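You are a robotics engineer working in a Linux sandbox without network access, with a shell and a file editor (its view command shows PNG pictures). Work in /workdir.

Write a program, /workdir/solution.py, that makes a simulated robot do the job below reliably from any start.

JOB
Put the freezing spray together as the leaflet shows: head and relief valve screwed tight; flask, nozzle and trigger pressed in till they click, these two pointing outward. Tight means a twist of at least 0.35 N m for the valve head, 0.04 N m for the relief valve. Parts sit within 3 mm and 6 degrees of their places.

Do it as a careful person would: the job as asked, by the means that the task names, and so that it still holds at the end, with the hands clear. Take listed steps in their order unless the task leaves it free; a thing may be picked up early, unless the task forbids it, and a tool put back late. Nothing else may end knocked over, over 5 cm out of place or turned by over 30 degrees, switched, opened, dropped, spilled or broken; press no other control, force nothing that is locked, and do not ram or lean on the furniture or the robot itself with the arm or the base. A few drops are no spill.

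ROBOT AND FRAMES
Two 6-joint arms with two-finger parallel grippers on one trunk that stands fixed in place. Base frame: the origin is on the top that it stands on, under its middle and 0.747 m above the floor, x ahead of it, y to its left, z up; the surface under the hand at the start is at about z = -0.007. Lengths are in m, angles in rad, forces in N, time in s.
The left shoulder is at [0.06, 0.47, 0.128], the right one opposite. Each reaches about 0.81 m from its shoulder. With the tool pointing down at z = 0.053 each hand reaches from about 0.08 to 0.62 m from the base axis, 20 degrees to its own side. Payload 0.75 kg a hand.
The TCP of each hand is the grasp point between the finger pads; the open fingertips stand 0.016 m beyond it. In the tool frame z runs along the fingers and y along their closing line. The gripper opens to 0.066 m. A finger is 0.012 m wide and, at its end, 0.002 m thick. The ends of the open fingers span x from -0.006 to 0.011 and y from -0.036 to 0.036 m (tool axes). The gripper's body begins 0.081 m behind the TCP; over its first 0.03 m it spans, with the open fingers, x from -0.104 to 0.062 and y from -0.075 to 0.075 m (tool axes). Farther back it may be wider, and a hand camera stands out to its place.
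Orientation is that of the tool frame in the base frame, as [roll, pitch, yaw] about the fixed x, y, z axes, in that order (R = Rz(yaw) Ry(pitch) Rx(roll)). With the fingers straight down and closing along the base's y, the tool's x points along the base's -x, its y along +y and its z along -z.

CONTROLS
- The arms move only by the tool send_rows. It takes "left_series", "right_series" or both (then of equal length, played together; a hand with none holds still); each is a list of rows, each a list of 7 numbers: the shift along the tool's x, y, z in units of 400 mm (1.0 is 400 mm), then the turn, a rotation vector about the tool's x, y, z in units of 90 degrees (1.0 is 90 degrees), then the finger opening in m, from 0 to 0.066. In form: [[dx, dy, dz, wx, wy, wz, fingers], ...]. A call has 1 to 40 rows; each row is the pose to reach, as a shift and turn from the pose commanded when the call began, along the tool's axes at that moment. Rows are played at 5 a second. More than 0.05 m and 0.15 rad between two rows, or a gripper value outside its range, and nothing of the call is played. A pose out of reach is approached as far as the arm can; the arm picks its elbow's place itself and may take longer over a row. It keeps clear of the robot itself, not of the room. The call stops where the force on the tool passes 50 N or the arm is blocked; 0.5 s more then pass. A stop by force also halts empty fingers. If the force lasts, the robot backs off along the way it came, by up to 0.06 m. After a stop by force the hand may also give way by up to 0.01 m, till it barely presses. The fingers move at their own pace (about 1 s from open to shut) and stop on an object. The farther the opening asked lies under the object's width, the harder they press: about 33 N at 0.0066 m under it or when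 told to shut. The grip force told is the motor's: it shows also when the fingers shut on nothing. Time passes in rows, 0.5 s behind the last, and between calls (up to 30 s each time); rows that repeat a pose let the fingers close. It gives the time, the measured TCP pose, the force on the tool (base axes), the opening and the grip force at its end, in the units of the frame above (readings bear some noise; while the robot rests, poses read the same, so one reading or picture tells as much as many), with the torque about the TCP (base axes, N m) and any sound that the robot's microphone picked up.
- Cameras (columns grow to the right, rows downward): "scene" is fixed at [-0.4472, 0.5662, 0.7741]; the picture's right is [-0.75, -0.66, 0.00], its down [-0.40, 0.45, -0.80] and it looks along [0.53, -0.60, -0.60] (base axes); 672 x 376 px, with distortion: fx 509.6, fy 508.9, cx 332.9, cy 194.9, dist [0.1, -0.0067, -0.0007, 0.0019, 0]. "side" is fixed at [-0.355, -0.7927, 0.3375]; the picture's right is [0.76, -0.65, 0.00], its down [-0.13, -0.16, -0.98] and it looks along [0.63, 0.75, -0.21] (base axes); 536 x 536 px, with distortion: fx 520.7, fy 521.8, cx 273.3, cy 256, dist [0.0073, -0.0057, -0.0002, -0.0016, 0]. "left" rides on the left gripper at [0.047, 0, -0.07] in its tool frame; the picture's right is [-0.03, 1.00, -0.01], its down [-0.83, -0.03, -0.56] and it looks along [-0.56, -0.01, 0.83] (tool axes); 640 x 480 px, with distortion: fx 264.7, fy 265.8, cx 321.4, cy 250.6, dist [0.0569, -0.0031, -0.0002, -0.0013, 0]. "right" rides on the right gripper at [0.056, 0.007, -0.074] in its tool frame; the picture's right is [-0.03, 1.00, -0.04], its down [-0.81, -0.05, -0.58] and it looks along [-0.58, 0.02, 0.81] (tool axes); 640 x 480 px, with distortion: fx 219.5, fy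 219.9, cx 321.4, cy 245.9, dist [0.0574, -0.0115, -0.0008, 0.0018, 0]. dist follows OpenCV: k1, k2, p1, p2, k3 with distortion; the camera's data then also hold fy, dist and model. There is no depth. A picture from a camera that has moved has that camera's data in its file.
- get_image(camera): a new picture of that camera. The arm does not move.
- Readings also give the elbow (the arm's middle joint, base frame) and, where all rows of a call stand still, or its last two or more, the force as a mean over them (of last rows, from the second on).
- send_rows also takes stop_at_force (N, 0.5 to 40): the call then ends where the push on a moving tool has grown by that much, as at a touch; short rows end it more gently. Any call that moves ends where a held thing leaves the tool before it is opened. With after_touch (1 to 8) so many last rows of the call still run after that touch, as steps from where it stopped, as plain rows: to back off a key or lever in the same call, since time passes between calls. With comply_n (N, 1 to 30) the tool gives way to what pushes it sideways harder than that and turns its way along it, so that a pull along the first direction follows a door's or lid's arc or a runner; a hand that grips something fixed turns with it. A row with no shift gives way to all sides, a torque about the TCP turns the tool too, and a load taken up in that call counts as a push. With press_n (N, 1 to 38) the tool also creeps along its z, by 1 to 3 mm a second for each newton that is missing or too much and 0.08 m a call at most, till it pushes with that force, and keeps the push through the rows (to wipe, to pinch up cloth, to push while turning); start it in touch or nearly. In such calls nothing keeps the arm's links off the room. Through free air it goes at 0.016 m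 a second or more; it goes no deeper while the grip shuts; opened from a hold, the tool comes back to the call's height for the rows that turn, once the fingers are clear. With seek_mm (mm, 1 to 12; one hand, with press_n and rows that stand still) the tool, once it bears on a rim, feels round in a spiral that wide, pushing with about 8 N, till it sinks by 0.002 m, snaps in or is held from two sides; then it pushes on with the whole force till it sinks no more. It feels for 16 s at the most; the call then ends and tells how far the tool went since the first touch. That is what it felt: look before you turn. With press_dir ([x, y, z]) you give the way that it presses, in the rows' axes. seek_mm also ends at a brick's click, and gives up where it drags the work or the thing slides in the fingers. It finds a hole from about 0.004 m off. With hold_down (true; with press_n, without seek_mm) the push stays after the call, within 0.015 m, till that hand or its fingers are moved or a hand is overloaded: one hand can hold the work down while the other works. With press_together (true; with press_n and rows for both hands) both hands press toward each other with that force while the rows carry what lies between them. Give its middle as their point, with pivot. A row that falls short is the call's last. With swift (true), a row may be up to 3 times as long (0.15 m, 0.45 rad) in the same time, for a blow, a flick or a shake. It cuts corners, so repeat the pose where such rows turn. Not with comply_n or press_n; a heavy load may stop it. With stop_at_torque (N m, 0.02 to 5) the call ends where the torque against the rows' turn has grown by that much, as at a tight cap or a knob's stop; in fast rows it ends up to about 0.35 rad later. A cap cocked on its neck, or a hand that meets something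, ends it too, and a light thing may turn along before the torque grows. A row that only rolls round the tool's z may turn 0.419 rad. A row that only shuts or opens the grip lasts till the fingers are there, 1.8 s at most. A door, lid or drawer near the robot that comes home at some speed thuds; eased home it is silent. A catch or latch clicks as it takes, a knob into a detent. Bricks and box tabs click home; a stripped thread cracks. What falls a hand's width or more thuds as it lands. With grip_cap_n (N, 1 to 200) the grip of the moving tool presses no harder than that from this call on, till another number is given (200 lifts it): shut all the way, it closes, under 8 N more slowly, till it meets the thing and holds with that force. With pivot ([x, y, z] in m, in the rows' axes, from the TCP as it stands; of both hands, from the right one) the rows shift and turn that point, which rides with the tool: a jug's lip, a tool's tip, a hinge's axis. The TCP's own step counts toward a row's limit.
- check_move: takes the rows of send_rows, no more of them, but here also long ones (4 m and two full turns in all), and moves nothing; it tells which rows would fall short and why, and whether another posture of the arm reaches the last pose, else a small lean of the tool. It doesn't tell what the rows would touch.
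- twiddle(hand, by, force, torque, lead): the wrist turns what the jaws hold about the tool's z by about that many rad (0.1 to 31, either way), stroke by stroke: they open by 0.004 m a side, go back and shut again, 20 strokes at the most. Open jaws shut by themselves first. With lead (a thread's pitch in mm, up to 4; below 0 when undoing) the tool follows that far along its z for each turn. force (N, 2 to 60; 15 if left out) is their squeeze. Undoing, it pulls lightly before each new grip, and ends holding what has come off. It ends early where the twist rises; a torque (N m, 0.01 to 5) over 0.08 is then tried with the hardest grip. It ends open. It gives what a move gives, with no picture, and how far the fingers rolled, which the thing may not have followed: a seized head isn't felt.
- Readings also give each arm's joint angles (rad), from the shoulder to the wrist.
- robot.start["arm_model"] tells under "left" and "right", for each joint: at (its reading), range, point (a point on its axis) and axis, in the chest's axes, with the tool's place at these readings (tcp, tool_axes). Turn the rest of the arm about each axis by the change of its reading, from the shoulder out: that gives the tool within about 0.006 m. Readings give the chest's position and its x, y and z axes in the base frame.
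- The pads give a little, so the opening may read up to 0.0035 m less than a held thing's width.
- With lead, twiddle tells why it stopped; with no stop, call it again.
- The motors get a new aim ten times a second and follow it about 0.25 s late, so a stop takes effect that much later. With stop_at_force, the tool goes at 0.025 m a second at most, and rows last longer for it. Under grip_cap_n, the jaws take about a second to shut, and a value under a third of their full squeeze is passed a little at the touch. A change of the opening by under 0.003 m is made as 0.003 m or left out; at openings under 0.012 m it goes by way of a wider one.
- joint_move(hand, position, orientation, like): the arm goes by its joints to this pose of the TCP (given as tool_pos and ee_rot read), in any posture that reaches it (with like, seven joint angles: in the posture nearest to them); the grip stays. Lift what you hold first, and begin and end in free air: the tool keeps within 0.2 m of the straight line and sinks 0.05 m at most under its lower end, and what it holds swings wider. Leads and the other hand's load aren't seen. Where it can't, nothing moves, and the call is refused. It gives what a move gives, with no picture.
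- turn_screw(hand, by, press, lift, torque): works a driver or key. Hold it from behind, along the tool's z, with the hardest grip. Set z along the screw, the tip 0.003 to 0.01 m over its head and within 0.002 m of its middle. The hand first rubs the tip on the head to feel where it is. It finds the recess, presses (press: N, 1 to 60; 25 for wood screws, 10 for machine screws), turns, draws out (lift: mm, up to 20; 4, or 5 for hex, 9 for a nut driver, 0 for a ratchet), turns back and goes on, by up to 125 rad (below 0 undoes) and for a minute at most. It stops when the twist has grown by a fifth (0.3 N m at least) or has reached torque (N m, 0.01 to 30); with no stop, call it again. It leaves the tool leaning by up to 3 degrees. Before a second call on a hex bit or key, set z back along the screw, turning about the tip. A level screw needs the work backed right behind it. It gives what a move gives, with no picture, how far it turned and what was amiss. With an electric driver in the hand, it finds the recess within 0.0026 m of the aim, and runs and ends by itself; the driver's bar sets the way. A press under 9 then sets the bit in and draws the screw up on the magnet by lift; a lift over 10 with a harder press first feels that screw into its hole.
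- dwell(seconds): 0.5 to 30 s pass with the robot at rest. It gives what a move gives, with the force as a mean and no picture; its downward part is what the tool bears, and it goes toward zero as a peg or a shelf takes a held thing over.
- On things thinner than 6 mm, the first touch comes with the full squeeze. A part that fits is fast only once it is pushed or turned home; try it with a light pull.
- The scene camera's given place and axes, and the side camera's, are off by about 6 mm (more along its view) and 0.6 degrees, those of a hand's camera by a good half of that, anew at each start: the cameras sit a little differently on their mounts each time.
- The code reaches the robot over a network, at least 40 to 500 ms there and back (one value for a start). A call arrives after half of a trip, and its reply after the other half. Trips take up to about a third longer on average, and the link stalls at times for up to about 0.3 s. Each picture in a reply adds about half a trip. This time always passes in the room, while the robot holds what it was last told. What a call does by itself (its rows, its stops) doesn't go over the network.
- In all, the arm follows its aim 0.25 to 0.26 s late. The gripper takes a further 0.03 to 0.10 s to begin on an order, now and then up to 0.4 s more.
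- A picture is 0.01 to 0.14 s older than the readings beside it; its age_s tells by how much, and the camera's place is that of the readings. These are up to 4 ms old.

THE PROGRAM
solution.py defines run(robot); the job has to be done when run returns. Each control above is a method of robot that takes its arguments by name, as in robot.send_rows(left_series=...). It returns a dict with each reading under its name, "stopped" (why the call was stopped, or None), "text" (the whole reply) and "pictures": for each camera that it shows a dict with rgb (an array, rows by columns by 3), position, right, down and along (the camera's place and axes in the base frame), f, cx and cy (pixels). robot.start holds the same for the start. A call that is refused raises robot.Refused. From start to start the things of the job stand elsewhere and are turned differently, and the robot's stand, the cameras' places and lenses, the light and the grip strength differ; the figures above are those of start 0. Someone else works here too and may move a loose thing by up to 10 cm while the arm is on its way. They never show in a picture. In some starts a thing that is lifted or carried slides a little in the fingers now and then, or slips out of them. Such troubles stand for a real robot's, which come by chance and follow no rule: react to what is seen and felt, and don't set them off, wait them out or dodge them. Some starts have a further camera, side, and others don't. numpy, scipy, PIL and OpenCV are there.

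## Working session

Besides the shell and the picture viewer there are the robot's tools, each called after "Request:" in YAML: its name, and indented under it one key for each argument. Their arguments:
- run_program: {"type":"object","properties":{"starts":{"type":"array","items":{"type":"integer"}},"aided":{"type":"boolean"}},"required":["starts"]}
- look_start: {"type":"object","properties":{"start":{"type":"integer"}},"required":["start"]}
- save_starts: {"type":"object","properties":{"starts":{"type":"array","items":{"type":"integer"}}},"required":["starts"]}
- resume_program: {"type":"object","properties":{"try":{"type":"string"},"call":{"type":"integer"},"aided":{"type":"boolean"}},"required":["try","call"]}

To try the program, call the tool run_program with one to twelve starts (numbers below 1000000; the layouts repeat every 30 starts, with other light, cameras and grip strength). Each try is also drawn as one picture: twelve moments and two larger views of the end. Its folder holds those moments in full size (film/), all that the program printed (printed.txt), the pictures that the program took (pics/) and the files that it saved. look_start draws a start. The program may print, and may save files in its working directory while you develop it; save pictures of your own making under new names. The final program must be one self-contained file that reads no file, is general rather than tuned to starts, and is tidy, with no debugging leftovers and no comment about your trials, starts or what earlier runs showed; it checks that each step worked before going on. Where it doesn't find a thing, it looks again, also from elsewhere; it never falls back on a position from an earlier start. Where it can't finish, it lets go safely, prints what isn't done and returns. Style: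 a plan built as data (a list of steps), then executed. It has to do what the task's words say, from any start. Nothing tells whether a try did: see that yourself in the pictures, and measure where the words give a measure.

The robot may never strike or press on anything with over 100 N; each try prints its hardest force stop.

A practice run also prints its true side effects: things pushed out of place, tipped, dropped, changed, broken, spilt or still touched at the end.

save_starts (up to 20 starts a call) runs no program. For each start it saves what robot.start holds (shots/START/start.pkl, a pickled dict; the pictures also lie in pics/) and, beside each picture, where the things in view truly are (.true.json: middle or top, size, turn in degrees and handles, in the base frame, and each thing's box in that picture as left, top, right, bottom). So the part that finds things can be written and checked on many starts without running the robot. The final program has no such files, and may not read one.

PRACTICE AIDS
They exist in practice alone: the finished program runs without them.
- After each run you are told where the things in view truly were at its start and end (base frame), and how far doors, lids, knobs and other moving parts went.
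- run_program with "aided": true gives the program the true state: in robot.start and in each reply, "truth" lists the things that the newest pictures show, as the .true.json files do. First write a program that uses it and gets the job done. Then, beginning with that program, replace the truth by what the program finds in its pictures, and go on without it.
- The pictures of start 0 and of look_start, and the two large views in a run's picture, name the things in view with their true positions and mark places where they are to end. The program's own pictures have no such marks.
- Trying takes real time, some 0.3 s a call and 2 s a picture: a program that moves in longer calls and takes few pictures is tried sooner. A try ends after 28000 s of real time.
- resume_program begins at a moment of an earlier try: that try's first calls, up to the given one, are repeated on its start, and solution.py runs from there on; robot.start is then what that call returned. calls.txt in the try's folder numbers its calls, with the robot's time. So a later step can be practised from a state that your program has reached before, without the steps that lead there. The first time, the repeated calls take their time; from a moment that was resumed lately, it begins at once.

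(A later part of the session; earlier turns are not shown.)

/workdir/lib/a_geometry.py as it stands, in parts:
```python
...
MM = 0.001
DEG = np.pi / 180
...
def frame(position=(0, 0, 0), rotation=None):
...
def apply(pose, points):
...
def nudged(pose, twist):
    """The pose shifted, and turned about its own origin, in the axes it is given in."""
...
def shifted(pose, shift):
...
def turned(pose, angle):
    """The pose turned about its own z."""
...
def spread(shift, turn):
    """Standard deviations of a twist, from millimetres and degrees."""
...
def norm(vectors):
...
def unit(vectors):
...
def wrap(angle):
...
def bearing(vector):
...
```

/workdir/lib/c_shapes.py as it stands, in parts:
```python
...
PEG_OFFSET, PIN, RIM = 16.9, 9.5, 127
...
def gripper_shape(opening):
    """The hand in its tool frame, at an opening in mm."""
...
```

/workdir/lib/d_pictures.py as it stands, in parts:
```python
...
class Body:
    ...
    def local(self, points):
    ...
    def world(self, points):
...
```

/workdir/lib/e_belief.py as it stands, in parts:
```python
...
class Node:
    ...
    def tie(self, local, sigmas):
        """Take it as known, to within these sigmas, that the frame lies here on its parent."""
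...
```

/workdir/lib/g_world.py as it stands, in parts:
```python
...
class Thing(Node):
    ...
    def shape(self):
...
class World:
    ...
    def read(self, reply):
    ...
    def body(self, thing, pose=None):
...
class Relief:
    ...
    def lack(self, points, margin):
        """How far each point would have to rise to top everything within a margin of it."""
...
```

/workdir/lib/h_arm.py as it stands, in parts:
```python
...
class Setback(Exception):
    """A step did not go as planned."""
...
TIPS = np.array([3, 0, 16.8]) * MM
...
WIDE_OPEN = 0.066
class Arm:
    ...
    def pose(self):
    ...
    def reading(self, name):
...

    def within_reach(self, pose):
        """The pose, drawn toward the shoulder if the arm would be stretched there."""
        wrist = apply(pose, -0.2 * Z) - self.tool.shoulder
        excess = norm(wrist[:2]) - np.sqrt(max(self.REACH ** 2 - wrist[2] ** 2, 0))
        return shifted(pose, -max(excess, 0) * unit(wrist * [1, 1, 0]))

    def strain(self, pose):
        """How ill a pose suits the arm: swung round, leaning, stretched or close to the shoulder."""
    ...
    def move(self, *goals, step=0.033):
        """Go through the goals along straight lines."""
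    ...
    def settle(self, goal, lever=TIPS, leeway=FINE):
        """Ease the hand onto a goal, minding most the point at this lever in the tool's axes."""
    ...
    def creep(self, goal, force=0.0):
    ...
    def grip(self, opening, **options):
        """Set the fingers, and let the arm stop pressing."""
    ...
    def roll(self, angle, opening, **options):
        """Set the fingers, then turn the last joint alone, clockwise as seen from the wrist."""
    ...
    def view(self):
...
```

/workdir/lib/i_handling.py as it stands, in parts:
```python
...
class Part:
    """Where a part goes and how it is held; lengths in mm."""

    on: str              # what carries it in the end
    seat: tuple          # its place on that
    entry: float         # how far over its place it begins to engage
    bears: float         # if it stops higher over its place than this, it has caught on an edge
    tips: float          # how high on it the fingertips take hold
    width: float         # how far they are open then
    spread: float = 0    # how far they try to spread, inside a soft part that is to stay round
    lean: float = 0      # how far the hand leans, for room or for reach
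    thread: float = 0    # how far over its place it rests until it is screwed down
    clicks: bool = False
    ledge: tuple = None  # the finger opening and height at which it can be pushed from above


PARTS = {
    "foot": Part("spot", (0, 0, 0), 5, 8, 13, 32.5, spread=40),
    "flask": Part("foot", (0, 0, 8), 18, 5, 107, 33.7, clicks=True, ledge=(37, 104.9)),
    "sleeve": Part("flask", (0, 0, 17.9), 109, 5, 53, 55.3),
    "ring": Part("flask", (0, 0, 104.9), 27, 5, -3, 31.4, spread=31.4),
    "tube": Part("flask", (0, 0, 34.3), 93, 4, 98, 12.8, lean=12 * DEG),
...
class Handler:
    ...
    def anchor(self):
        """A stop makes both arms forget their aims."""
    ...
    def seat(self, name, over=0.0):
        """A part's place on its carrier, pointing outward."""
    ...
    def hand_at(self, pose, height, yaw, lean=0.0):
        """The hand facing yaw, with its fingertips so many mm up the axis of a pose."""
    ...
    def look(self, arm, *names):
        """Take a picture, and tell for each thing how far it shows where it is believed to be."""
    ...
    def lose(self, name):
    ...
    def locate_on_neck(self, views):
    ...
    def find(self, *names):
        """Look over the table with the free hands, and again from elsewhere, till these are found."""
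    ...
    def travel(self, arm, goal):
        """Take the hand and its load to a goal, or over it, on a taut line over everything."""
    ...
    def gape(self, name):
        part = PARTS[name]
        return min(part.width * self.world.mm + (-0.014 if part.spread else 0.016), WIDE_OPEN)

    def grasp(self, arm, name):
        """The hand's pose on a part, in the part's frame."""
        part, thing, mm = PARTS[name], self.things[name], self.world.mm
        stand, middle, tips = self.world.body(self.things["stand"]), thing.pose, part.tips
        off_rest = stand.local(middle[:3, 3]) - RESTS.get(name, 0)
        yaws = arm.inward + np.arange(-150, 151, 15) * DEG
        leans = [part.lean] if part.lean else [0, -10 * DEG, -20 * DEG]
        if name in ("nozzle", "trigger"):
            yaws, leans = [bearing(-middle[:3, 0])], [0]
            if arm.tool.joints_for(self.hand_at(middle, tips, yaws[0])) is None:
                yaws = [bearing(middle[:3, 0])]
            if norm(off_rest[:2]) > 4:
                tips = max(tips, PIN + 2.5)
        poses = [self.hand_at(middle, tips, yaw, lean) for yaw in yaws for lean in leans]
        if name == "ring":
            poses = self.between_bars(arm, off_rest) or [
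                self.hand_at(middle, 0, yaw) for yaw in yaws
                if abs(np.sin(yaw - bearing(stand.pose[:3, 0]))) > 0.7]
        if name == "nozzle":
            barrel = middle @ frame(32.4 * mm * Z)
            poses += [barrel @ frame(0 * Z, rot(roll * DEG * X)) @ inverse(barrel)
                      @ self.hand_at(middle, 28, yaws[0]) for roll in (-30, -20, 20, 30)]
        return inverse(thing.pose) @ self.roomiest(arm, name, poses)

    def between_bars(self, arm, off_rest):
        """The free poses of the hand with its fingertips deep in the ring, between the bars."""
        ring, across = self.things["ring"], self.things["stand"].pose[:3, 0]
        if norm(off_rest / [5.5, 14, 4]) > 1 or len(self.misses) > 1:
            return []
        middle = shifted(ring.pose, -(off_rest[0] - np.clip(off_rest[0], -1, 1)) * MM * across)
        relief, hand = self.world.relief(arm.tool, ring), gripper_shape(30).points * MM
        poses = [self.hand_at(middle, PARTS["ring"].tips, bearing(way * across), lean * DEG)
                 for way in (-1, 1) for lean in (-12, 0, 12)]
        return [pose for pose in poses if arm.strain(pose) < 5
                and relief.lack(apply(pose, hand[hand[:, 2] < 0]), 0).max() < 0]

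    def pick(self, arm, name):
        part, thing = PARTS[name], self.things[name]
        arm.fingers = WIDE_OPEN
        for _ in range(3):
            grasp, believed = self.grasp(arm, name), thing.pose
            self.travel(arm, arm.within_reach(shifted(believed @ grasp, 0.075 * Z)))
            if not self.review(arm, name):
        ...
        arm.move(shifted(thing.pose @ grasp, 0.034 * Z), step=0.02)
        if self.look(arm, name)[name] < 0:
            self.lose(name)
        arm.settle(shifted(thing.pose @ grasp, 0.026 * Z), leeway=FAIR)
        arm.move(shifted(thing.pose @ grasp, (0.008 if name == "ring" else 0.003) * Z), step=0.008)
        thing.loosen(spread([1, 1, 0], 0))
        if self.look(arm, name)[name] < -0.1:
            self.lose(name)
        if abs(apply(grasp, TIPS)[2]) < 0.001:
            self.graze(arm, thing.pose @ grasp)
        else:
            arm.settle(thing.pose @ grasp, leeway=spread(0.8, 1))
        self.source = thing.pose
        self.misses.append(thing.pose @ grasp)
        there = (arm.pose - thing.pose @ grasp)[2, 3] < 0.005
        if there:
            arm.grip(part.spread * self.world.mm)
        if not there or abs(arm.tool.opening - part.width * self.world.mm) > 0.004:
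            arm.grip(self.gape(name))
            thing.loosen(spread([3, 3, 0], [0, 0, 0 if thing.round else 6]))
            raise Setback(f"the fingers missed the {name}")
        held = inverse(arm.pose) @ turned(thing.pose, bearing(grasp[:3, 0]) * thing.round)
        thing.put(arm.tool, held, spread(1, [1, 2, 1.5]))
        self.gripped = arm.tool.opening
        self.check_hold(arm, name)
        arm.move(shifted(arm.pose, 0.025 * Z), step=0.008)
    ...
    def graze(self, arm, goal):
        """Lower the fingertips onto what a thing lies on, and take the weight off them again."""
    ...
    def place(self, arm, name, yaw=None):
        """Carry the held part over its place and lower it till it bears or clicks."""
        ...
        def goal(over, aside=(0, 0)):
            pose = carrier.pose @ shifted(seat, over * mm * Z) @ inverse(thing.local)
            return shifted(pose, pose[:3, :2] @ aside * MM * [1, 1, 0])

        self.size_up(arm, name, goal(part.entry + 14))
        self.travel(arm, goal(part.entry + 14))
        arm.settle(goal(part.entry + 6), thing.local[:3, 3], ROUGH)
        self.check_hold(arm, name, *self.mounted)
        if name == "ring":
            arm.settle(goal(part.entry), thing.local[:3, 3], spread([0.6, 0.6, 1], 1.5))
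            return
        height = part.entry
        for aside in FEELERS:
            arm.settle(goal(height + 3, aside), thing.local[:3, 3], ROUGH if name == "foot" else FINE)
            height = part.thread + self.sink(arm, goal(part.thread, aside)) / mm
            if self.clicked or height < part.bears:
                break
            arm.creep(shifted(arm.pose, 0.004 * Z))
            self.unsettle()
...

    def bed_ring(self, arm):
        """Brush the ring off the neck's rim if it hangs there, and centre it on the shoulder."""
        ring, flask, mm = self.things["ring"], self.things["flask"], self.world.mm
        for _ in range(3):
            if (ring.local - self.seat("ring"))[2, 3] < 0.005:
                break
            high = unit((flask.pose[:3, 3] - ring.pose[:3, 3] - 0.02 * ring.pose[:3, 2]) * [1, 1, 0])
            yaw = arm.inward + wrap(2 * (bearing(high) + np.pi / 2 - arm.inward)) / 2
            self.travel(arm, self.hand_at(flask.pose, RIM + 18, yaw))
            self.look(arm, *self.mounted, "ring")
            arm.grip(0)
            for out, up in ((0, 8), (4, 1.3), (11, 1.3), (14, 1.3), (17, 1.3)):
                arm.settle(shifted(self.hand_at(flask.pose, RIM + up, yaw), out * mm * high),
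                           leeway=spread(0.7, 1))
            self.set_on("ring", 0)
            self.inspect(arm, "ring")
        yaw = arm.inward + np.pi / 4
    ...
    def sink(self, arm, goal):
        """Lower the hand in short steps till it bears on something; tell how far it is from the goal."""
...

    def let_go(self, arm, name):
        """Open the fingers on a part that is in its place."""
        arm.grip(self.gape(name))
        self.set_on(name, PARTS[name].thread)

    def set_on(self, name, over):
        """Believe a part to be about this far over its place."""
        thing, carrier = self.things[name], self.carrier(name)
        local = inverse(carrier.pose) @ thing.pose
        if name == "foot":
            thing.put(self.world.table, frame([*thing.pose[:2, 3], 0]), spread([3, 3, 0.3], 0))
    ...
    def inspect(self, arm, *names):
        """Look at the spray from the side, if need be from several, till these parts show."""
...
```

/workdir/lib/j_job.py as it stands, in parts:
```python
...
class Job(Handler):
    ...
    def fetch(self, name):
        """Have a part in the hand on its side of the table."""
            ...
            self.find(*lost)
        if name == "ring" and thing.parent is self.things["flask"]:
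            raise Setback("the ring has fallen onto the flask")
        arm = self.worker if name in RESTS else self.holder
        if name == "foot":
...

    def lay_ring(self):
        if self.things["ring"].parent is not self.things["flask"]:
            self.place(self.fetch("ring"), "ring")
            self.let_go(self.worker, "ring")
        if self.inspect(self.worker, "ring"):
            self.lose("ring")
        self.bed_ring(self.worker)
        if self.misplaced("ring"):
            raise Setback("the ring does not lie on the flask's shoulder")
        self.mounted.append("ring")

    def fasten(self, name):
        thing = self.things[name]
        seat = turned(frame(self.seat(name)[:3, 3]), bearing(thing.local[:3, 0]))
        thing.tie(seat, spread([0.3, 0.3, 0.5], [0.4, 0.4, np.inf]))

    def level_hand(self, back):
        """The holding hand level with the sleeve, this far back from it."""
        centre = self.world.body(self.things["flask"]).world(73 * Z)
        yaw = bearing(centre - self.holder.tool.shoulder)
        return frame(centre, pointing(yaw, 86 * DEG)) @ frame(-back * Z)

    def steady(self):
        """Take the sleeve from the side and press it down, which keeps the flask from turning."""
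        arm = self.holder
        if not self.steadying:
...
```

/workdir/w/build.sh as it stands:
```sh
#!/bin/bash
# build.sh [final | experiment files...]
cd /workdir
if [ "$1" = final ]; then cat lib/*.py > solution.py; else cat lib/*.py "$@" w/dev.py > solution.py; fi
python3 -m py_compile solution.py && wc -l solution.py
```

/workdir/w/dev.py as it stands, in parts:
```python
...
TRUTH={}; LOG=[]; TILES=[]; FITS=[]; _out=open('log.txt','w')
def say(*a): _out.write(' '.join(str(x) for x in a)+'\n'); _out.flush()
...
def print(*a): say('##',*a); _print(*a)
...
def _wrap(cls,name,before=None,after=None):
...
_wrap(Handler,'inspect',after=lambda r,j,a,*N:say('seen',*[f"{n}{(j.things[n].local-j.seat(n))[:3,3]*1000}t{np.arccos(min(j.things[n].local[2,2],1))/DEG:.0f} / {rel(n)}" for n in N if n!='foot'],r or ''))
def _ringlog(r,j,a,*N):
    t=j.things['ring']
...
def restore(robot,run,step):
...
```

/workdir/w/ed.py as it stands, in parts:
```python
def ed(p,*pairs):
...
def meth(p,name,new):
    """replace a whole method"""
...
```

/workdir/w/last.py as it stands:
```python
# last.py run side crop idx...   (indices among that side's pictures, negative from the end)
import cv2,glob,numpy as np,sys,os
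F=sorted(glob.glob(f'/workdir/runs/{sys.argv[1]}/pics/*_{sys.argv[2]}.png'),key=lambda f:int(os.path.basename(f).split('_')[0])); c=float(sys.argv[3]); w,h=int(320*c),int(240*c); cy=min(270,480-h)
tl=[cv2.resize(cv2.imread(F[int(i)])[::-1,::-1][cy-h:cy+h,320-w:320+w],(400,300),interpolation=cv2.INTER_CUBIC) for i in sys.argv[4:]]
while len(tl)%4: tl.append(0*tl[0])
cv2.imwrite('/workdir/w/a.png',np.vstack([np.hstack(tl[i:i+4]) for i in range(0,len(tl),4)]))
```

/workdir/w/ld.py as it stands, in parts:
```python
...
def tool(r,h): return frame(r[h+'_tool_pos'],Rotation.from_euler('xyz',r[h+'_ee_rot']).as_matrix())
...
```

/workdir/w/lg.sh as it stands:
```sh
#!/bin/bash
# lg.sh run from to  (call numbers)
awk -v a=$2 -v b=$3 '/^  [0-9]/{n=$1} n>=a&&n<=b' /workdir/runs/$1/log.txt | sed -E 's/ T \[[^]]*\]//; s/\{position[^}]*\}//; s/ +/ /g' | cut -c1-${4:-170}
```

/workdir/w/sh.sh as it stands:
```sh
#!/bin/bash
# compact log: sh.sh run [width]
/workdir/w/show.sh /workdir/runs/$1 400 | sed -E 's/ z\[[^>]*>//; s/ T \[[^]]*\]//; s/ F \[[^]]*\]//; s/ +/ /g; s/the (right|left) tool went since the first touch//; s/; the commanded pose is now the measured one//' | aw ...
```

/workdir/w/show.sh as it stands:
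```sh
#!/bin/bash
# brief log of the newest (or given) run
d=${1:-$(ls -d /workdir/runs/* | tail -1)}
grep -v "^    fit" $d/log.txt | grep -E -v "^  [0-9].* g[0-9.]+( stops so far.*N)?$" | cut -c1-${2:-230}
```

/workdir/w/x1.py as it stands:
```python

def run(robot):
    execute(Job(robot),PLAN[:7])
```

Request:
run_program:
  starts: [20,26,19,7]
  aided: true

```text
start 20: the program ran to its end; ended at 361 s after 254 calls; force stops 0; side effects: none; picture: runs/054_start20/film.png
truly, at the start (base frame, m): spray foot middle [0.151, 0.09, 0.009], turned -74.0 degrees; insulating sleeve middle [0.256, 0.244, 0.033], turned -58.0 degrees; seal ring middle [0.054, -0.108, 0.014]; dip tube middle [0.126, -0.127, 0.059], turned 130.0 degrees; spray flask middle [0.157, 0.282, 0.058], turned -93.0 degrees; valve head middle [0.032, 0.334, 0.02], turned -54.0 degrees; relief valve middle [0.047, -0.191, 0.019], turned -69.0 degrees; spray nozzle middle [0.058, -0.258, 0.043], turned -88.0 degrees; spray trigger middle [0.131, -0.254, 0.039], turned 90.0 degrees; leaflet middle [0.364, -0.048, 0.138], turned -89.0 degrees; drying beads tub middle [0.557, -0.581, 0.042], turned -92.0 degrees; spray parts stand middle [0.089, -0.177, 0.047], turned -88.0 degrees
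truly, at the end (base frame, m): spray foot middle [0.121, 0.002, 0.009], turned -34.0 degrees; insulating sleeve middle [0.121, 0.002, 0.058], turned -118.0 degrees; seal ring middle [0.05, -0.107, 0.014]; dip tube middle [0.126, -0.126, 0.059], turned 130.0 degrees; spray flask middle [0.121, 0.002, 0.066], turned -94.0 degrees; valve head middle [0.032, 0.334, 0.02], turned -54.0 degrees; relief valve middle [0.047, -0.189, 0.019], turned -69.0 degrees; spray nozzle middle [0.058, -0.256, 0.043], turned -88.0 degrees; spray trigger middle [0.13, -0.253, 0.039], turned 90.0 degrees; spray parts stand middle [0.089, -0.175, 0.047], turned -88.0 degrees; leaflet middle [0.364, -0.048, 0.138], turned -89.0 degrees
Setback (lay the seal ring round the neck): the ring does not show in the fingers
Setback (lay the seal ring round the neck): the ring does not show in the fingers
Setback (lay the seal ring round the neck): the ring does not show in the fingers
Setback (lay the seal ring round the neck): the ring does not show in the fingers
Not done: lay the seal ring round the neck; hang the dip tube into the flask; set the valve head on the neck
255 calls, 499 s, cpu 74 s

start 26: the program ran to its end; ended at 420 s after 327 calls; force stops 0; side effects: none; picture: runs/054_start26/film.png
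truly, at the start (base frame, m): spray foot middle [0.223, 0.113, 0.007], turned -77.0 degrees; insulating sleeve middle [0.194, 0.393, 0.03], turned -119.0 degrees; seal ring middle [0.269, -0.007, 0.011]; dip tube middle [0.322, -0.079, 0.055], turned -35.0 degrees; spray flask middle [0.257, 0.214, 0.055], turned -91.0 degrees; valve head middle [0.067, 0.283, 0.018], turned -30.0 degrees; relief valve middle [0.256, -0.061, 0.017], turned 7.0 degrees; spray nozzle middle [0.201, -0.148, 0.041], turned 84.0 degrees; spray trigger middle [0.279, -0.174, 0.036], turned 63.0 degrees; spray parts stand middle [0.267, -0.087, 0.044], turned -111.0 degrees; leaflet middle [0.477, 0.082, 0.12], turned -92.0 degrees
truly, at the end (base frame, m): spray foot middle [0.12, -0.016, 0.007], turned -51.0 degrees; insulating sleeve middle [0.12, -0.016, 0.055], turned -86.0 degrees; seal ring middle [0.118, -0.016, 0.104]; dip tube middle [0.12, -0.016, 0.086], turned -38.0 degrees; spray flask middle [0.12, -0.016, 0.063], turned -94.0 degrees; valve head middle [0.12, -0.016, 0.135], turned 39.0 degrees; relief valve middle [0.256, -0.061, 0.017], turned 7.0 degrees; spray nozzle middle [0.201, -0.148, 0.041], turned 84.0 degrees; spray trigger middle [0.279, -0.173, 0.036], turned 63.0 degrees; spray parts stand middle [0.267, -0.086, 0.044], turned -111.0 degrees; leaflet middle [0.477, 0.082, 0.12], turned -92.0 degrees
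The spray is put together.
328 calls, 606 s, cpu 66 s

start 19: the program ran to its end; ended at 390 s after 307 calls; force stops 0; side effects: none; picture: runs/054_start19/film.png
truly, at the start (base frame, m): spray foot middle [0.154, 0.015, 0.004], turned -53.0 degrees; insulating sleeve middle [0.027, 0.297, 0.027], turned -82.0 degrees; seal ring middle [0.218, -0.199, 0.009]; dip tube middle [0.294, -0.206, 0.053], turned 4.0 degrees; spray flask middle [0.038, 0.099, 0.053], turned -104.0 degrees; valve head middle [-0.012, 0.176, 0.015], turned -69.0 degrees; relief valve middle [0.238, -0.287, 0.014], turned -8.0 degrees; spray nozzle middle [0.257, -0.348, 0.038], turned -75.0 degrees; spray trigger middle [0.336, -0.32, 0.034], turned 113.0 degrees; spray parts stand middle [0.269, -0.262, 0.041], turned -75.0 degrees; leaflet middle [0.337, 0.158, 0.118], turned -84.0 degrees; drying beads tub middle [0.602, -0.542, 0.036], turned -101.0 degrees
truly, at the end (base frame, m): spray foot middle [0.121, -0.012, 0.004], turned -12.0 degrees; insulating sleeve middle [0.121, -0.013, 0.053], turned 4.0 degrees; seal ring middle [0.119, -0.013, 0.102]; dip tube middle [0.122, -0.013, 0.083], turned 2.0 degrees; spray flask middle [0.121, -0.012, 0.06], turned -104.0 degrees; valve head middle [0.122, -0.012, 0.133], turned -126.0 degrees; relief valve middle [0.237, -0.287, 0.014], turned -8.0 degrees; spray nozzle middle [0.256, -0.348, 0.038], turned -75.0 degrees; spray trigger middle [0.335, -0.32, 0.034], turned 113.0 degrees; spray parts stand middle [0.268, -0.262, 0.041], turned -75.0 degrees; leaflet middle [0.337, 0.158, 0.118], turned -84.0 degrees
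The spray is put together.
308 calls, 549 s, cpu 63 s

start 7: the program ran to its end; ended at 491 s after 322 calls; force stops 0; side effects: w cryo seal is still touched; picture: runs/054_start7/film.png
truly, at the start (base frame, m): spray foot middle [0.154, -0.103, 0.009], turned 90.0 degrees; insulating sleeve middle [0.202, -0.357, 0.032], turned 133.0 degrees; seal ring middle [0.165, 0.04, 0.013]; dip tube middle [0.094, 0.063, 0.057], turned 171.0 degrees; spray flask middle [0.108, -0.245, 0.056], turned 113.0 degrees; valve head middle [0.216, -0.256, 0.019], turned 126.0 degrees; relief valve middle [0.146, 0.087, 0.019], turned -108.0 degrees; spray nozzle middle [0.159, 0.19, 0.042], turned 92.0 degrees; spray trigger middle [0.091, 0.188, 0.036], turned -86.0 degrees; spray parts stand middle [0.13, 0.111, 0.045], turned 92.0 degrees
truly, at the end (base frame, m): spray foot middle [0.091, 0.013, 0.017], turned -164.0 degrees; insulating sleeve middle [0.087, 0.004, 0.063], turned 160.0 degrees; seal ring middle [0.173, 0.383, 0.206]; dip tube middle [0.085, 0.077, 0.057], turned 167.0 degrees; spray flask middle [0.087, 0.003, 0.071], turned -161.0 degrees; valve head middle [0.216, -0.256, 0.019], turned 126.0 degrees; relief valve middle [0.139, 0.097, 0.019], turned -112.0 degrees; spray nozzle middle [0.16, 0.2, 0.042], turned 88.0 degrees; spray trigger middle [0.109, 0.206, 0.01], turned -130.0 degrees; spray parts stand middle [0.124, 0.123, 0.045], turned 88.0 degrees
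Setback (lay the seal ring round the neck): the ring is not where it was
Setback (lay the seal ring round the neck): not found: ring
Setback (lay the seal ring round the neck): not found: ring
Setback (lay the seal ring round the neck): not found: ring
Not done: lay the seal ring round the neck; hang the dip tube into the flask; set the valve head on the neck
323 calls, 888 s, cpu 81 s
```

```bash
cd /workdir && for s in 20 26 19 7; do echo "--- $s"; w/sh.sh 054_start$s 150 | sed -n '/^== 4/,$p' | grep -v "^== None\|^search" | head -22; done
```

```text
--- 20
== 4 lay_ring call 162 real 334 k 0.960
sink left 0.6 False
## Setback (lay the seal ring round the neck): the ring does not show in the fingers
== 4 lay_ring call 185 real 373 k 0.960
sink left 0.5 False
## Setback (lay the seal ring round the neck): the ring does not show in the fingers
== 4 lay_ring call 206 real 413 k 0.960
sink left -0.0 False
## Setback (lay the seal ring round the neck): the ring does not show in the fingers
== 4 lay_ring call 229 real 451 k 0.960
sink left 0.8 False
## Setback (lay the seal ring round the neck): the ring does not show in the fingers
## Not done: lay the seal ring round the neck; hang the dip tube into the flask; set the valve head on the neck
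## 255 calls, 499 s, cpu 74 s
--- 26
== 4 lay_ring call 179 real 328 k 0.951
in hand ring swing -21 [ 0.5 0.1 -7.9] [5.3 1. ] op 0.2
seen ring[-1.4 1.9 1.8]t2 / ring[ 0.2 -2. -0.9]y95t0 
seen ring[-0.4 1.6 0.4]t2 / ring[ 0.2 -2. -0.9]y95t0 
== 5 mount tube call 249 real 502 k 0.950
in hand tube swing 0 [-0.8 0.2 0.3] [-12.4 0.2] op -1.2
sink left -0.5 False
seen tube[0.1 0.2 0.2]t0 / tube[ 0.1 -1. 0.1]y56t0 
== 6 mount head call 291 real 558 k 0.950
in hand head swing 1 [-0.7 -0.1 -0.5] [ 0.4 -0.2] op 0.1
sink left -2.1 False
seen head[ 0.4 -0.2 5.3]t0 / head[0. 0. 4.3]y133t0 
## The spray is put together.
## 328 calls, 606 s, cpu 66 s
--- 19
== 4 lay_ring call 153 real 300 k 0.963
in hand ring swing 14 [ 0. -0.4 -1.8] [7.6 1.3] op -0.1
seen ring[-0. 2.1 0.2]t2 / ring[ 0.5 -1.9 -0.4]y104t0 
seen ring[0.1 1.7 0.4]t3 / ring[ 0.5 -1.9 -0.4]y104t0 
== 5 mount tube call 211 real 421 k 0.963
in hand tube swing 0 [-0.6 0. -0.1] [-11.9 1. ] op -1.2
sink left -0.5 False
seen tube[0.3 0.2 0.1]t0 / tube[ 0.2 -1. 0.9]y107t0 
== 6 mount head call 265 real 489 k 0.963
in hand head swing 0 [ 0.3 -0. -0.4] [ 0.2 -0.1] op -0.4
sink left -2.6 False
seen head[ 0.5 -0.5 4.7]t0 / head[-0.2 1. 4.8]y-22t0 
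## The spray is put together.
## 308 calls, 549 s, cpu 63 s
--- 7
== 4 lay_ring call 143 real 303 k 0.933
in hand ring swing 2 [ 1.1 -0.1 -4.7] [12.7 0.4] op 0.2
seen ring[0. 0. 0.]t0 / ring[ 11.1 -29.2 46.6]y161t0 {'ring'}
## Setback (lay the seal ring round the neck): the ring is not where it was
== 4 lay_ring call 190 real 493 k 0.933
## Setback (lay the seal ring round the neck): not found: ring
== 4 lay_ring call 233 real 622 k 0.933
## Setback (lay the seal ring round the neck): not found: ring
== 4 lay_ring call 277 real 755 k 0.933
## Setback (lay the seal ring round the neck): not found: ring
## Not done: lay the seal ring round the neck; hang the dip tube into the flask; set the valve head on the neck
## 323 calls, 888 s, cpu 81 s
```

```bash
cd /workdir && w/lg.sh 054_start7 164 188 130; echo; w/lg.sh 054_start19 192 209 110 | grep -v fit
```

```text
 164 t250.7 {left: 3} [105.8 7.7 188.9] F [-1.2, 21.7, -8.2] op29.5 g0.1
 165 t253.5 {left: 10} [100.7 -45. 148.3] F [0.5, 27.7, -6.1] op29.5 g0.0
 166 t254.8 {left: 3} [ 99.5 -50.2 137.7] F [1.0, 27.9, -5.4] op29.5 g0.0
 167 t255.9 {left: 2} [ 98.3 -55. 137.3] F [-0.1, 17.1, -3.7] op29.5 g0.1
 fit 168l ring sup0.26 seen0.71 len489 m0.7 [ 0.1 -0. -0.2 0.1 -1. 0. ]
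 fit 168l ring sup0.53 seen0.67 len467 m5.2 [-0.5 -0. -1.9 1. -7.7 0. ]
 fit 168l ring sup0.82 seen0.66 len472 m3.0 [-0.6 -0.1 -1.7 0.7 -3.3 0.2]
 fit 168l ring sup0.81 seen0.67 len505 m1.1 [ 0.3 0.1 0.8 0.4 -0.9 0. ]
 fit 168l ring sup0.82 seen0.66 len472 m3.0 [-0.6 -0.1 -1.7 0.7 -3.3 0.2]
 fit 168l foot sup0.80 seen0.31 len307 m0.7 [ 0. -0.1 0.7 0. -0.1 0. ]
 fit 168l flask sup0.93 seen0.49 len448 m1.4 [ 0.2 0.2 0.3 -0.3 0.1 -0. ]
 fit 168l sleeve sup0.73 seen0.33 len188 m2.0 [ 0.1 0.4 -0.4 -0.5 0.1 -0.7]
 169 t258.6 {left: 3} [ 99.3 -52.6 135.9] F [-0.2, -28.2, 6.3] op29.8 g0.9
 170 t259.7 {left: 2} [ 99.7 -52.5 135.9] F [-0.5, 11.3, 0.3] op29.8 g0.0
 171 t260.8 {left: 2} [100. -52.3 135.7] F [0.0, 4.4, 2.9] op29.8 g0.8
 172 t262.5 {left: 2} [ 99.8 -53. 134.9] F [-0.4, 19.6, 0.3] op30.7 g7.3
 173 t263.6 {left: 2} [ 99.8 -53. 134.9] F [-0.5, 8.6, 1.7] op30.7 g6.4
 174 t264.7 {left: 2} [ 99.8 -53. 134.9] F [0.6, 0.4, 4.8] op30.7 g6.3
 175 t265.8 {left: 2} [ 99.8 -53. 134.9] F [0.0, -0.2, 5.3] op30.7 g6.0
 176 t266.9 {left: 2} [ 99.8 -53.1 134.8] F [-0.5, -7.5, 9.0] op30.7 g6.6
 177 t268.1 {left: 2} [ 99.7 -53.1 134.8] F [-0.1, 2.0, 5.2] op30.7 g6.3
 178 t269.6 {left: 4} [ 99.7 -53.2 134.8] F [-0.6, -23.7, 12.7] op30.1 g31.2
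 179 t271.1 {left: 4} [ 99.3 -48.9 135.7] F [0.0, -7.8, -8.5] op30.1 g31.4
 180 t275.4 {left: 18} [ 96.9 37. 158.6] F [1.6, -24.9, 0.5] op30.1 g31.3
 181 t276.9 {left: 4} [ 96.8 36.8 160.6] F [-0.7, 0.2, 1.6] op64.5 g0.0
 fit 182l foot sup0.10 seen0.50 len306 m0.4 [ 0.3 -0.5 0.1 -0. -0. 0. ]
 fit 182l flask sup0.08 seen0.61 len291 m0.5 [-0.5 0.5 -0.2 0. -0. -0. ]
 fit 182l sleeve sup0.00 seen0.49 len250 m0.0 [0. 0. 0. 0. 0. 0.]
 183 t280.4 {left: 10} [140.1 31.5 166.9] F [-4.4, 19.3, -6.5] op64.5 g0.0
 fit 184l foot sup0.03 seen0.50 len303 m0.3 [-0.3 0.3 -0. 0. 0. -0. ]
 fit 184l flask sup0.00 seen0.62 len285 m0.0 [0. 0. 0. 0. 0. 0.]
 fit 184l sleeve sup0.01 seen0.43 len210 m0.3 [ 0.4 -0.3 -0. -0. -0. 0. ]
 185 t283.8 {left: 10} [ 71.5 31.8 162.6] F [1.9, -20.1, 3.4] op64.5 g0.1
 fit 186l foot sup0.15 seen0.50 len301 m0.7 [ 1. -0.5 0.1 -0. -0.1 0. ]
 fit 186l flask sup0.06 seen0.57 len257 m3.7 [ 1.4 -3.6 3.1 -0.2 -0. -0.1]
 fit 186l sleeve sup0.00 seen0.51 len257 m0.0 [0. 0. 0. 0. 0. 0.]
seen ring[0. 0. 0.]t0 / ring[ 11.1 -29.2 46.6]y161t0 {'ring'}
true
## Setback (lay the seal ring round the neck): the ring is not where it was
== None recover call 186 real 481 k 0.933
 187 t286.0 {left: 4, grip_cap_n: 200} [ 71.5 31.7 162.6] F [-1.6, -2.2, 2.0] op64.5 g0.0
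 188 t287.9 {left: 6} [ 72. 32.7 169.3] F [0.0, 6.2, -8.8] op64.5 g0.1

 192 t257.9 {right: 2} [116.1 3.5 122.9] F [-1.5, -5.1, 2.0] op65.9 g0.2
 193 t258.8 {right: 2} [116.1 2.2 120.2] F [-0.8, -16.9, -4.3] op65.9 g0.1
 194 t259.8 {right: 2} [116. 2.1 120.2] F [-1.0, -4.0, -3.5] op65.9 g0.0
 195 t260.8 {right: 2} [116.3 2.1 120.2] F [-1.7, -13.1, -5.4] op65.9 g0.0
 196 t261.8 {right: 2} [116.3 2.1 120.2] F [-0.2, -8.6, -4.5] op65.9 g0.1
 197 t262.7 {right: 2} [116.4 3.1 120.1] F [0.8, 2.3, -0.1] op65.9 g0.0
 198 t263.7 {right: 2} [116.4 3.2 120.1] F [0.3, 2.6, 1.4] op65.9 g0.0
 199 t265.2 {right: 4} [116.4 3.2 120.1] F [-0.2, -0.6, -1.4] op48.1 g0.2
 200 t266.6 {right: 4} [115.6 3.2 120.2] F [-0.2, 3.0, 1.3] op43.2 g0.4
 201 t269.0 {right: 8} [115.6 3.4 120.3] F [-1.1, -7.1, -2.9] op65.9 g0.1
 203 t270.5 {right: 2} [116.2 3.4 120.2] F [0.7, -1.5, -3.8] op65.9 g0.1
 204 t271.5 {right: 2} [115.2 3.2 120.3] F [-0.8, -2.4, -2.1] op65.9 g0.0
 205 t272.4 {right: 2} [115.8 2.9 120.4] F [-0.4, 4.2, -1.8] op65.9 g0.1
 206 t274.2 {right: 4} [116.6 2.7 120.1] F [-0.3, -0.8, -2.5] op48.1 g0.4
 207 t275.8 {right: 4} [116.2 2.7 120.1] F [-0.1, 3.7, 0.6] op43.5 g1.1
 208 t277.5 {right: 4} [116.8 2.7 120.2] F [-0.5, -0.2, -2.0] op65.9 g0.1
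 209 t279.1 {right: 5} [117.5 2.5 153.1] F [-1.3, -3.5, -8.6] op65.9 g0.0
```

```bash
cd /workdir && cat w/ring.py && cat > w/x2.py <<'E'

def ro(label):
    t=TRUTH['seal ring']; c=np.array(t['corners']); f=np.array(TRUTH['spray flask']['centre'])
    print(label,((c.mean(0)-f)*1000)[:2],((t['centre']-f)*1000)[:2],norm(c[1]-c[0]).round(4),norm(c[2]-c[1]).round(4),f)
def run(robot):
    j=restore(robot,'054_start19',5); arm=j.worker; ring=j.things['ring']; mm=j.world.mm; flask=j.things['flask']
    j.anchor(); j.mounted.remove('ring'); yaw=arm.inward
    j.travel(arm,j.hand_at(flask.pose,RIM,yaw)); j.look(arm,*j.mounted)
    arm.move(j.hand_at(flask.pose,109,yaw)@frame(TIPS*X),step=.01); j.look(arm,*j.mounted)
    arm.settle(j.hand_at(flask.pose,105.6,yaw)@frame(TIPS*X),leeway=spread(.6,1.5)); ro('start'); arm.view()
    for op in(44,42.5,41,39.5):
        arm.roll(0,50*mm); arm.roll(0,op*mm); arm.view(); ro(f'{op} {arm.tool.opening/mm:.1f} g{arm.reading("gripper_force")}')
        arm.roll(0,54*mm); arm.view(); ro('   open')
E
w/build.sh w/x2.py
```

```text
import pickle,numpy as np,sys
np.set_printoptions(precision=1,suppress=True,linewidth=200)
for run in sys.argv[1:]:
    L=pickle.load(open(f'/workdir/runs/{run}/log.pkl','rb')); R=[]
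    for i,r in enumerate(L):
        T={t['name']:t for t in r.get('truth',[])}
        if not all(n in T for n in('seal ring','spray flask','valve head','dip tube')): continue
        t,f,h=T['seal ring'],T['spray flask'],T['valve head']
        if np.hypot(*(np.subtract(t['centre'],f['centre'])[:2]))>.012 or f['tilt']>0 or t['top_z']>f['foot_top_z'][1]-.01: continue
        on=np.hypot(*(np.subtract(h['centre'],f['centre'])[:2]))<.004 and h['centre'][2]<.145
        o=np.r_[(np.array(f['centre'][:2])+2*np.array((h if on else f)['centre'][:2]))/3,f['foot_top_z'][1]]
        c=(np.array(t['corners'])-o)*1000; s=np.linalg.lstsq(np.c_[2*c[:,:2],np.ones(4)],(c[:,:2]**2).sum(1),rcond=None)[0]
        R.append([i,on*(h['foot_top_z'][0]-o[2])*1000,*((t['centre']-o)*1000),*s[:2],np.sqrt(s[2]+s[0]**2+s[1]**2),*np.sort(np.hypot(*c[:,:2].T)),c[:,2].min(),c[:,2].max()])
    R=np.array(R); print(run,'call headz centre circum r radii zmin zmax')
    for c in np.array_split(R,min(8,len(R))): print(c.mean(0))
    print(R[-1])
2104 solution.py
```

Request:
resume_program:
  try: "054_start19"
  call: 211
  aided: true

```text
start 19: the program ran to its end; ended at 309 s after 29 calls; force stops 0; side effects: none; picture: runs/055_start19/film.png
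truly, at the start (base frame, m): spray foot middle [0.154, 0.015, 0.004], turned -53.0 degrees; insulating sleeve middle [0.027, 0.297, 0.027], turned -82.0 degrees; seal ring middle [0.218, -0.199, 0.009]; dip tube middle [0.294, -0.206, 0.053], turned 4.0 degrees; spray flask middle [0.038, 0.099, 0.053], turned -104.0 degrees; valve head middle [-0.012, 0.176, 0.015], turned -69.0 degrees; relief valve middle [0.238, -0.287, 0.014], turned -8.0 degrees; spray nozzle middle [0.257, -0.348, 0.038], turned -75.0 degrees; spray trigger middle [0.336, -0.32, 0.034], turned 113.0 degrees; spray parts stand middle [0.269, -0.262, 0.041], turned -75.0 degrees; leaflet middle [0.337, 0.158, 0.118], turned -84.0 degrees; drying beads tub middle [0.602, -0.542, 0.036], turned -101.0 degrees
truly, at the end (base frame, m): spray foot middle [0.12, -0.013, 0.004], turned -12.0 degrees; insulating sleeve middle [0.12, -0.013, 0.053], turned 1.0 degrees; seal ring middle [0.119, -0.012, 0.102]; dip tube middle [0.294, -0.206, 0.053], turned 4.0 degrees; spray flask middle [0.12, -0.013, 0.06], turned -104.0 degrees; valve head middle [-0.012, 0.176, 0.015], turned -69.0 degrees; relief valve middle [0.238, -0.287, 0.014], turned -8.0 degrees; spray nozzle middle [0.257, -0.348, 0.038], turned -75.0 degrees; spray trigger middle [0.336, -0.32, 0.034], turned 113.0 degrees; leaflet middle [0.337, 0.158, 0.118], turned -84.0 degrees; spray parts stand middle [0.269, -0.262, 0.041], turned -75.0 degrees
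start [-1.5  1.2] [-2.  0.] 0.0263 0.032 [ 0.1 -0.   0.1]
44 43.7 g0.1 [0.  1.2] [0. 0.] 0.0253 0.032 [ 0.1 -0.   0.1]
   open [0.  1.2] [0. 0.] 0.0253 0.032 [ 0.1 -0.   0.1]
42.5 43.2 g2.0 [0.3 1.5] [0. 0.] 0.0265 0.033 [ 0.1 -0.   0.1]
   open [-0.3  2. ] [0. 1.] 0.0257 0.032 [ 0.1 -0.   0.1]
41 40.9 g1.2 [-0.5  2.5] [-1.  2.] 0.0257 0.0329 [ 0.1 -0.   0.1]
   open [-0.3  2. ] [0. 1.] 0.0265 0.0323 [ 0.1 -0.   0.1]
39.5 40.1 g3.3 [-0.5  2.3] [-1.  1.] 0.021 0.0371 [ 0.1 -0.   0.1]
   open [-0.8  2. ] [-1.  1.] 0.0266 0.032 [ 0.1 -0.   0.1]
30 calls, 70 s, cpu 1 s
```

```bash
cd /workdir && python w/last.py 055_start19 right .45 -9 -8 -7 -6 -4 -3 -2 -1
```

```text
(no output)
```

View /workdir/w/a.png

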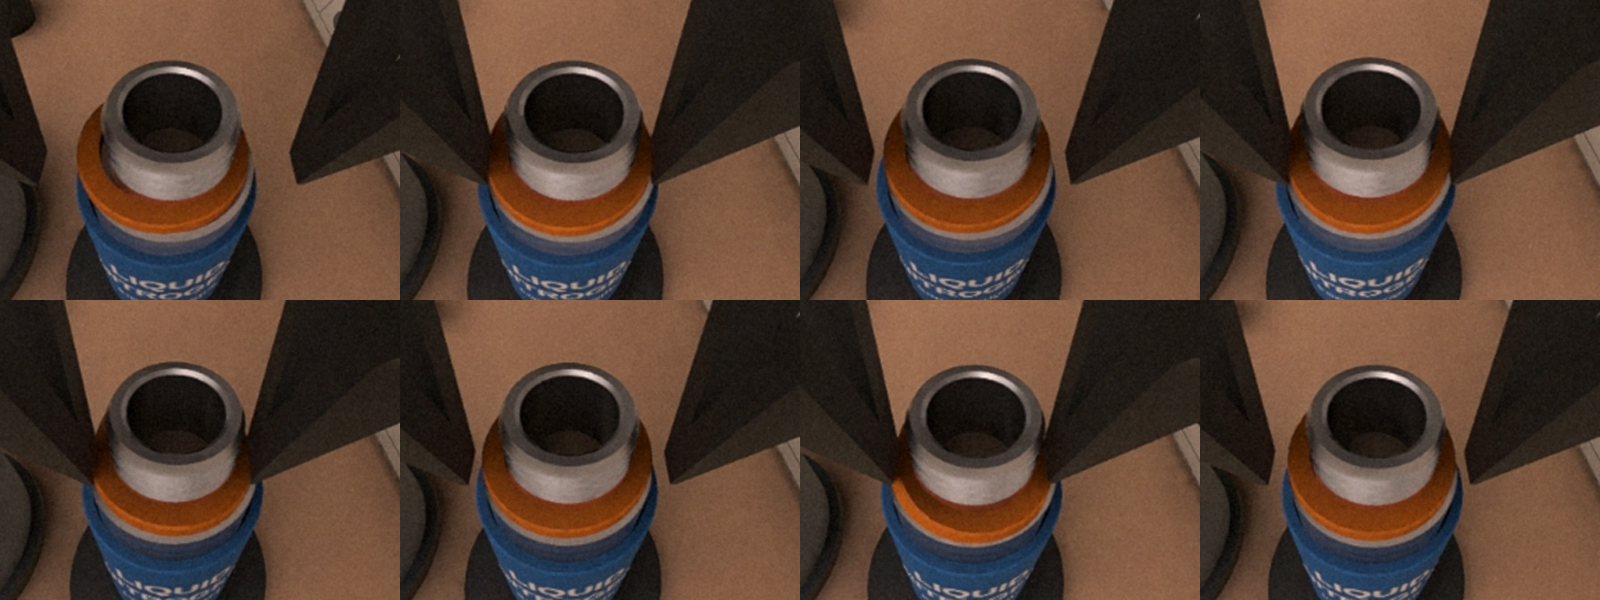

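```bash
cd /workdir && export OMP_NUM_THREADS=1 OPENBLAS_NUM_THREADS=1 && python - <<'E'
exec(open('w/ed.py').read())
meth('lib/i_handling.py','between_bars','''
    def between_bars(self, arm, off_rest):
        """The free poses of the hand with its fingertips deep in the ring, between the bars."""
        ring, (across, along) = self.things["ring"], self.things["stand"].pose[:3, :2].T
        if norm(off_rest / [8, 25, 6]) > 1 or len(self.misses) > 2:
            return []
        middle = shifted(ring.pose, -(off_rest[0] - np.clip(off_rest[0], -0.7, 0.7)) * MM * across)
        aside = nudged(middle, np.r_[-0.007 * along, 7 * DEG * across])
        relief, hand = self.world.relief(arm.tool, ring), gripper_shape(30).points * MM
        for centre, margin in ((middle, 0.004), (aside, 0.004), (middle, 0), (aside, 0)):
            poses = [self.hand_at(centre, PARTS["ring"].tips, bearing(way * across), lean * DEG)
                     for way in (-1, 1) for lean in (-14, -7, 0, 7, 14)]
            poses = [pose for pose in poses if arm.strain(pose) < 5
                     and relief.lack(apply(pose, hand[hand[:, 2] < 0]), margin).max() < -margin]
            if poses:
                break
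        return poses
''')
meth('lib/i_handling.py','graze','')
meth('lib/i_handling.py','bed_ring','''
    def unhook_ring(self, arm):
        """Brush the ring off the neck's rim, where it hangs, with the shut fingertips."""
        ring, flask = self.things["ring"], self.things["flask"]
        high = unit((flask.pose[:3, 3] - ring.pose[:3, 3] - 0.02 * ring.pose[:3, 2]) * [1, 1, 0])
        yaw = arm.closing_along(high)
        self.travel(arm, self.hand_at(flask.pose, RIM + 18, yaw))
        self.look(arm, *self.mounted, "ring")
        arm.grip(0)
        for out, up in ((0, 8), (4, 1.5), (11, 1.5), (14, 1.5), (17, 1.5)):
            arm.settle(shifted(self.hand_at(flask.pose, RIM + up, yaw), out * self.world.mm * high),
                       leeway=spread(0.7, 1))

    def centre_ring(self, arm, offset):
        """Close the fingers to the ring's width, along the line on which it lies off centre."""
        flask, yaw = self.things["flask"], arm.closing_along(offset)
        self.travel(arm, self.hand_at(flask.pose, RIM, yaw))
        self.look(arm, *self.mounted)
        arm.move(self.hand_at(flask.pose, 110, yaw), step=0.01)
        self.look(arm, *self.mounted)
        arm.settle(self.hand_at(flask.pose, 105.6, yaw), leeway=spread(0.6, 1.5))
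        for opening in (50, 43.6):
            arm.roll(0, opening * self.world.mm)
        arm.roll(0, WIDE_OPEN)
''')
meth('lib/i_handling.py','let_go','''
    def let_go(self, arm, name):
        """Take the fingers off a part that is in its place."""
        arm.grip(self.gape(name))
        while abs(arm.tool.opening - arm.fingers) > 0.005 and arm.pose[2, 3] < 0.16:
            arm.grip(arm.tool.opening + 0.002)
            arm.creep(shifted(arm.pose, 0.003 * Z))
            arm.grip(self.gape(name))
        self.set_on(name, PARTS[name].thread)
''')
ed('lib/i_handling.py','''        if abs(apply(grasp, TIPS)[2]) < 0.001:
            self.graze(arm, thing.pose @ grasp)
        else:
            arm.settle(thing.pose @ grasp, leeway=spread(0.8, 1))
''','''        if name == "ring":
            arm.settle(shifted(thing.pose @ grasp, 0.006 * Z), leeway=spread([0.7, 0.7, 1.5], 1))
        if abs(apply(grasp, TIPS)[2]) < 0.001:
            self.sink(arm, shifted(thing.pose @ grasp, -0.001 * Z))
        else:
            arm.settle(thing.pose @ grasp, leeway=spread(0.8, 1))
''','''        if there:
            arm.grip(part.spread * self.world.mm)
''','''        for opening in part.grips * there:
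            arm.grip(opening * self.world.mm)
''','''there = (arm.pose - thing.pose @ grasp)[2, 3] < 0.005''','''there = bool((arm.pose - thing.pose @ grasp)[2, 3] < 0.005)''',
'''    spread: float = 0    # how far they try to spread, inside a soft part that is to stay round
''','''    room: float = 16     # how much wider they come to it; less, inside a soft, round part
    grips: tuple = (0,)  # the openings that they are told one after the other, to take hold
''','spread=40)','room=-14, grips=(40,))','27, 5, -3, 31.4, spread=31.4)','29, 5, -3, 31.2, room=-20, grips=(30, 24, 31, 24, 31.2))',
'''        part = PARTS[name]
        return min(part.width * self.world.mm + (-0.014 if part.spread else 0.016), WIDE_OPEN)''','''        return min((PARTS[name].width + PARTS[name].room) * self.world.mm, WIDE_OPEN)''',
'''            arm.settle(goal(part.entry), thing.local[:3, 3], spread([0.6, 0.6, 1], 1.5))
''','''            tips = self.world.body(carrier).local(apply(goal(0), arm.tool.body().shape.points * MM))
            arm.settle(goal(RIM + 2.5 - tips[:, 2].min()), thing.local[:3, 3], spread(0.7, 1.5))
''')
meth('lib/j_job.py','lay_ring','''
    def lay_ring(self):
        """Drop the ring over the neck, and see to it that it lies evenly on the shoulder."""
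        arm, ring, flask = self.worker, self.things["ring"], self.things["flask"]
        if not ring.parent:
            self.find("ring")
        if ring.parent is not flask:
            self.place(self.fetch("ring"), "ring")
            self.let_go(arm, "ring")
        for tolerance in (0.9, 1, 1.3, 1.6, 2.5):
            self.set_on("ring", 0)
            if self.inspect(arm, "ring") and not self.locate_on_neck([arm.view()]):
                self.lose("ring")
            if (ring.local - self.seat("ring"))[2, 3] > 0.005:
                self.unhook_ring(arm)
                continue
            ring.tie(turned(self.seat("ring"), bearing(ring.local[:3, 0])),
                     spread([np.inf, np.inf, 0.3], [0.5, 0.5, np.inf]))
            offset = (ring.pose - flask.pose @ self.seat("ring"))[:2, 3]
            if norm(offset) < tolerance * MM:
                self.mounted.append("ring")
                return
            self.centre_ring(arm, offset)
        raise Setback("the ring does not lie on the flask's shoulder")
''')
ed('lib/j_job.py','''        if name == "ring" and thing.parent is self.things["flask"]:
            raise Setback("the ring has fallen onto the flask")
''','')
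ed('lib/h_arm.py','''    def within_reach(self, pose):''','''    def closing_along(self, line):
        """The less swung of the two yaws at which the fingers close along a line."""
        return self.inward + wrap(2 * (bearing(line) - self.inward) + np.pi) / 2

    def within_reach(self, pose):''')
ed('w/dev.py',"def _ringlog","_wrap(Handler,'centre_ring',before=lambda j,a,o:say('centre',o*1000,'true',(np.array(TRUTH['seal ring']['centre'])-TRUTH['spray flask']['centre'])[:2]*1000 if TRUTH else ''))\ndef _ringlog")
E
python w/plan30.py $(seq 0 29) | sed 's/ | [a-z]* LEAF[0-9]*//g' | paste - - ; w/build.sh w/x1.py
```

```text
0 | j2 ring s-10 l-14 r0 c1.0	1 | j5 ring s-8 l-14 r-7 c1.2
2 | j1 ring s-9 l-14 r-7 c1.2	3 | j-26 ring s20 l-14 r0 c1.0
4 | j-3 ring s-5 l-14 r0 c0.9	5 | j-12 ring s4 l-14 r0 c0.9
6 | j-21 ring s12 l-14 r0 c1.0	7 | j-10 ring s2 l-14 r0 c0.9
8 | j-3 ring s0 l-14 r0 c0.9	9 | j-17 ring s4 l-14 r0 c0.9
10 | j41 ring s-61 l-14 r0 c1.5	11 | j-4 ring s10 l-14 r0 c1.0 HIT10 | j-111 nozzle s145 l0 r29 c66.8
12 | j154 ring s-154 l14 r0 c4.5 HIT12	13 | j-165 ring s150 l14 r7 c4.6
14 | j-1 ring s-22 l-14 r0 c1.0	15 | j7 ring s-16 l-14 r0 c1.0
16 | j-3 ring s-15 l-14 r0 c1.0	17 | j47 ring s-75 l-0 r0 c0.9
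18 | j122 ring s-120 l-0 r0 c2.2	19 | j-33 ring s15 l-14 r0 c1.0
20 | j120 ring s-120 l-0 r0 c2.2	21 | j-36 ring s32 l-0 r-7 c0.4
22 | j-162 ring s142 l14 r7 c4.2	23 | j90 ring s-105 l-0 r0 c1.7
24 | j-23 ring s13 l-14 r0 c1.0	25 | j55 ring s-75 l-0 r0 c0.9
26 | j3 ring s-21 l0 r-7 c0.3 | j141 nozzle s174 l-0 r-20 c6.5	27 -
28 | j-8 ring s-5 l-14 r0 c0.9	29 | j-6 ring s4 l-14 r0 c0.9
2110 solution.py
```

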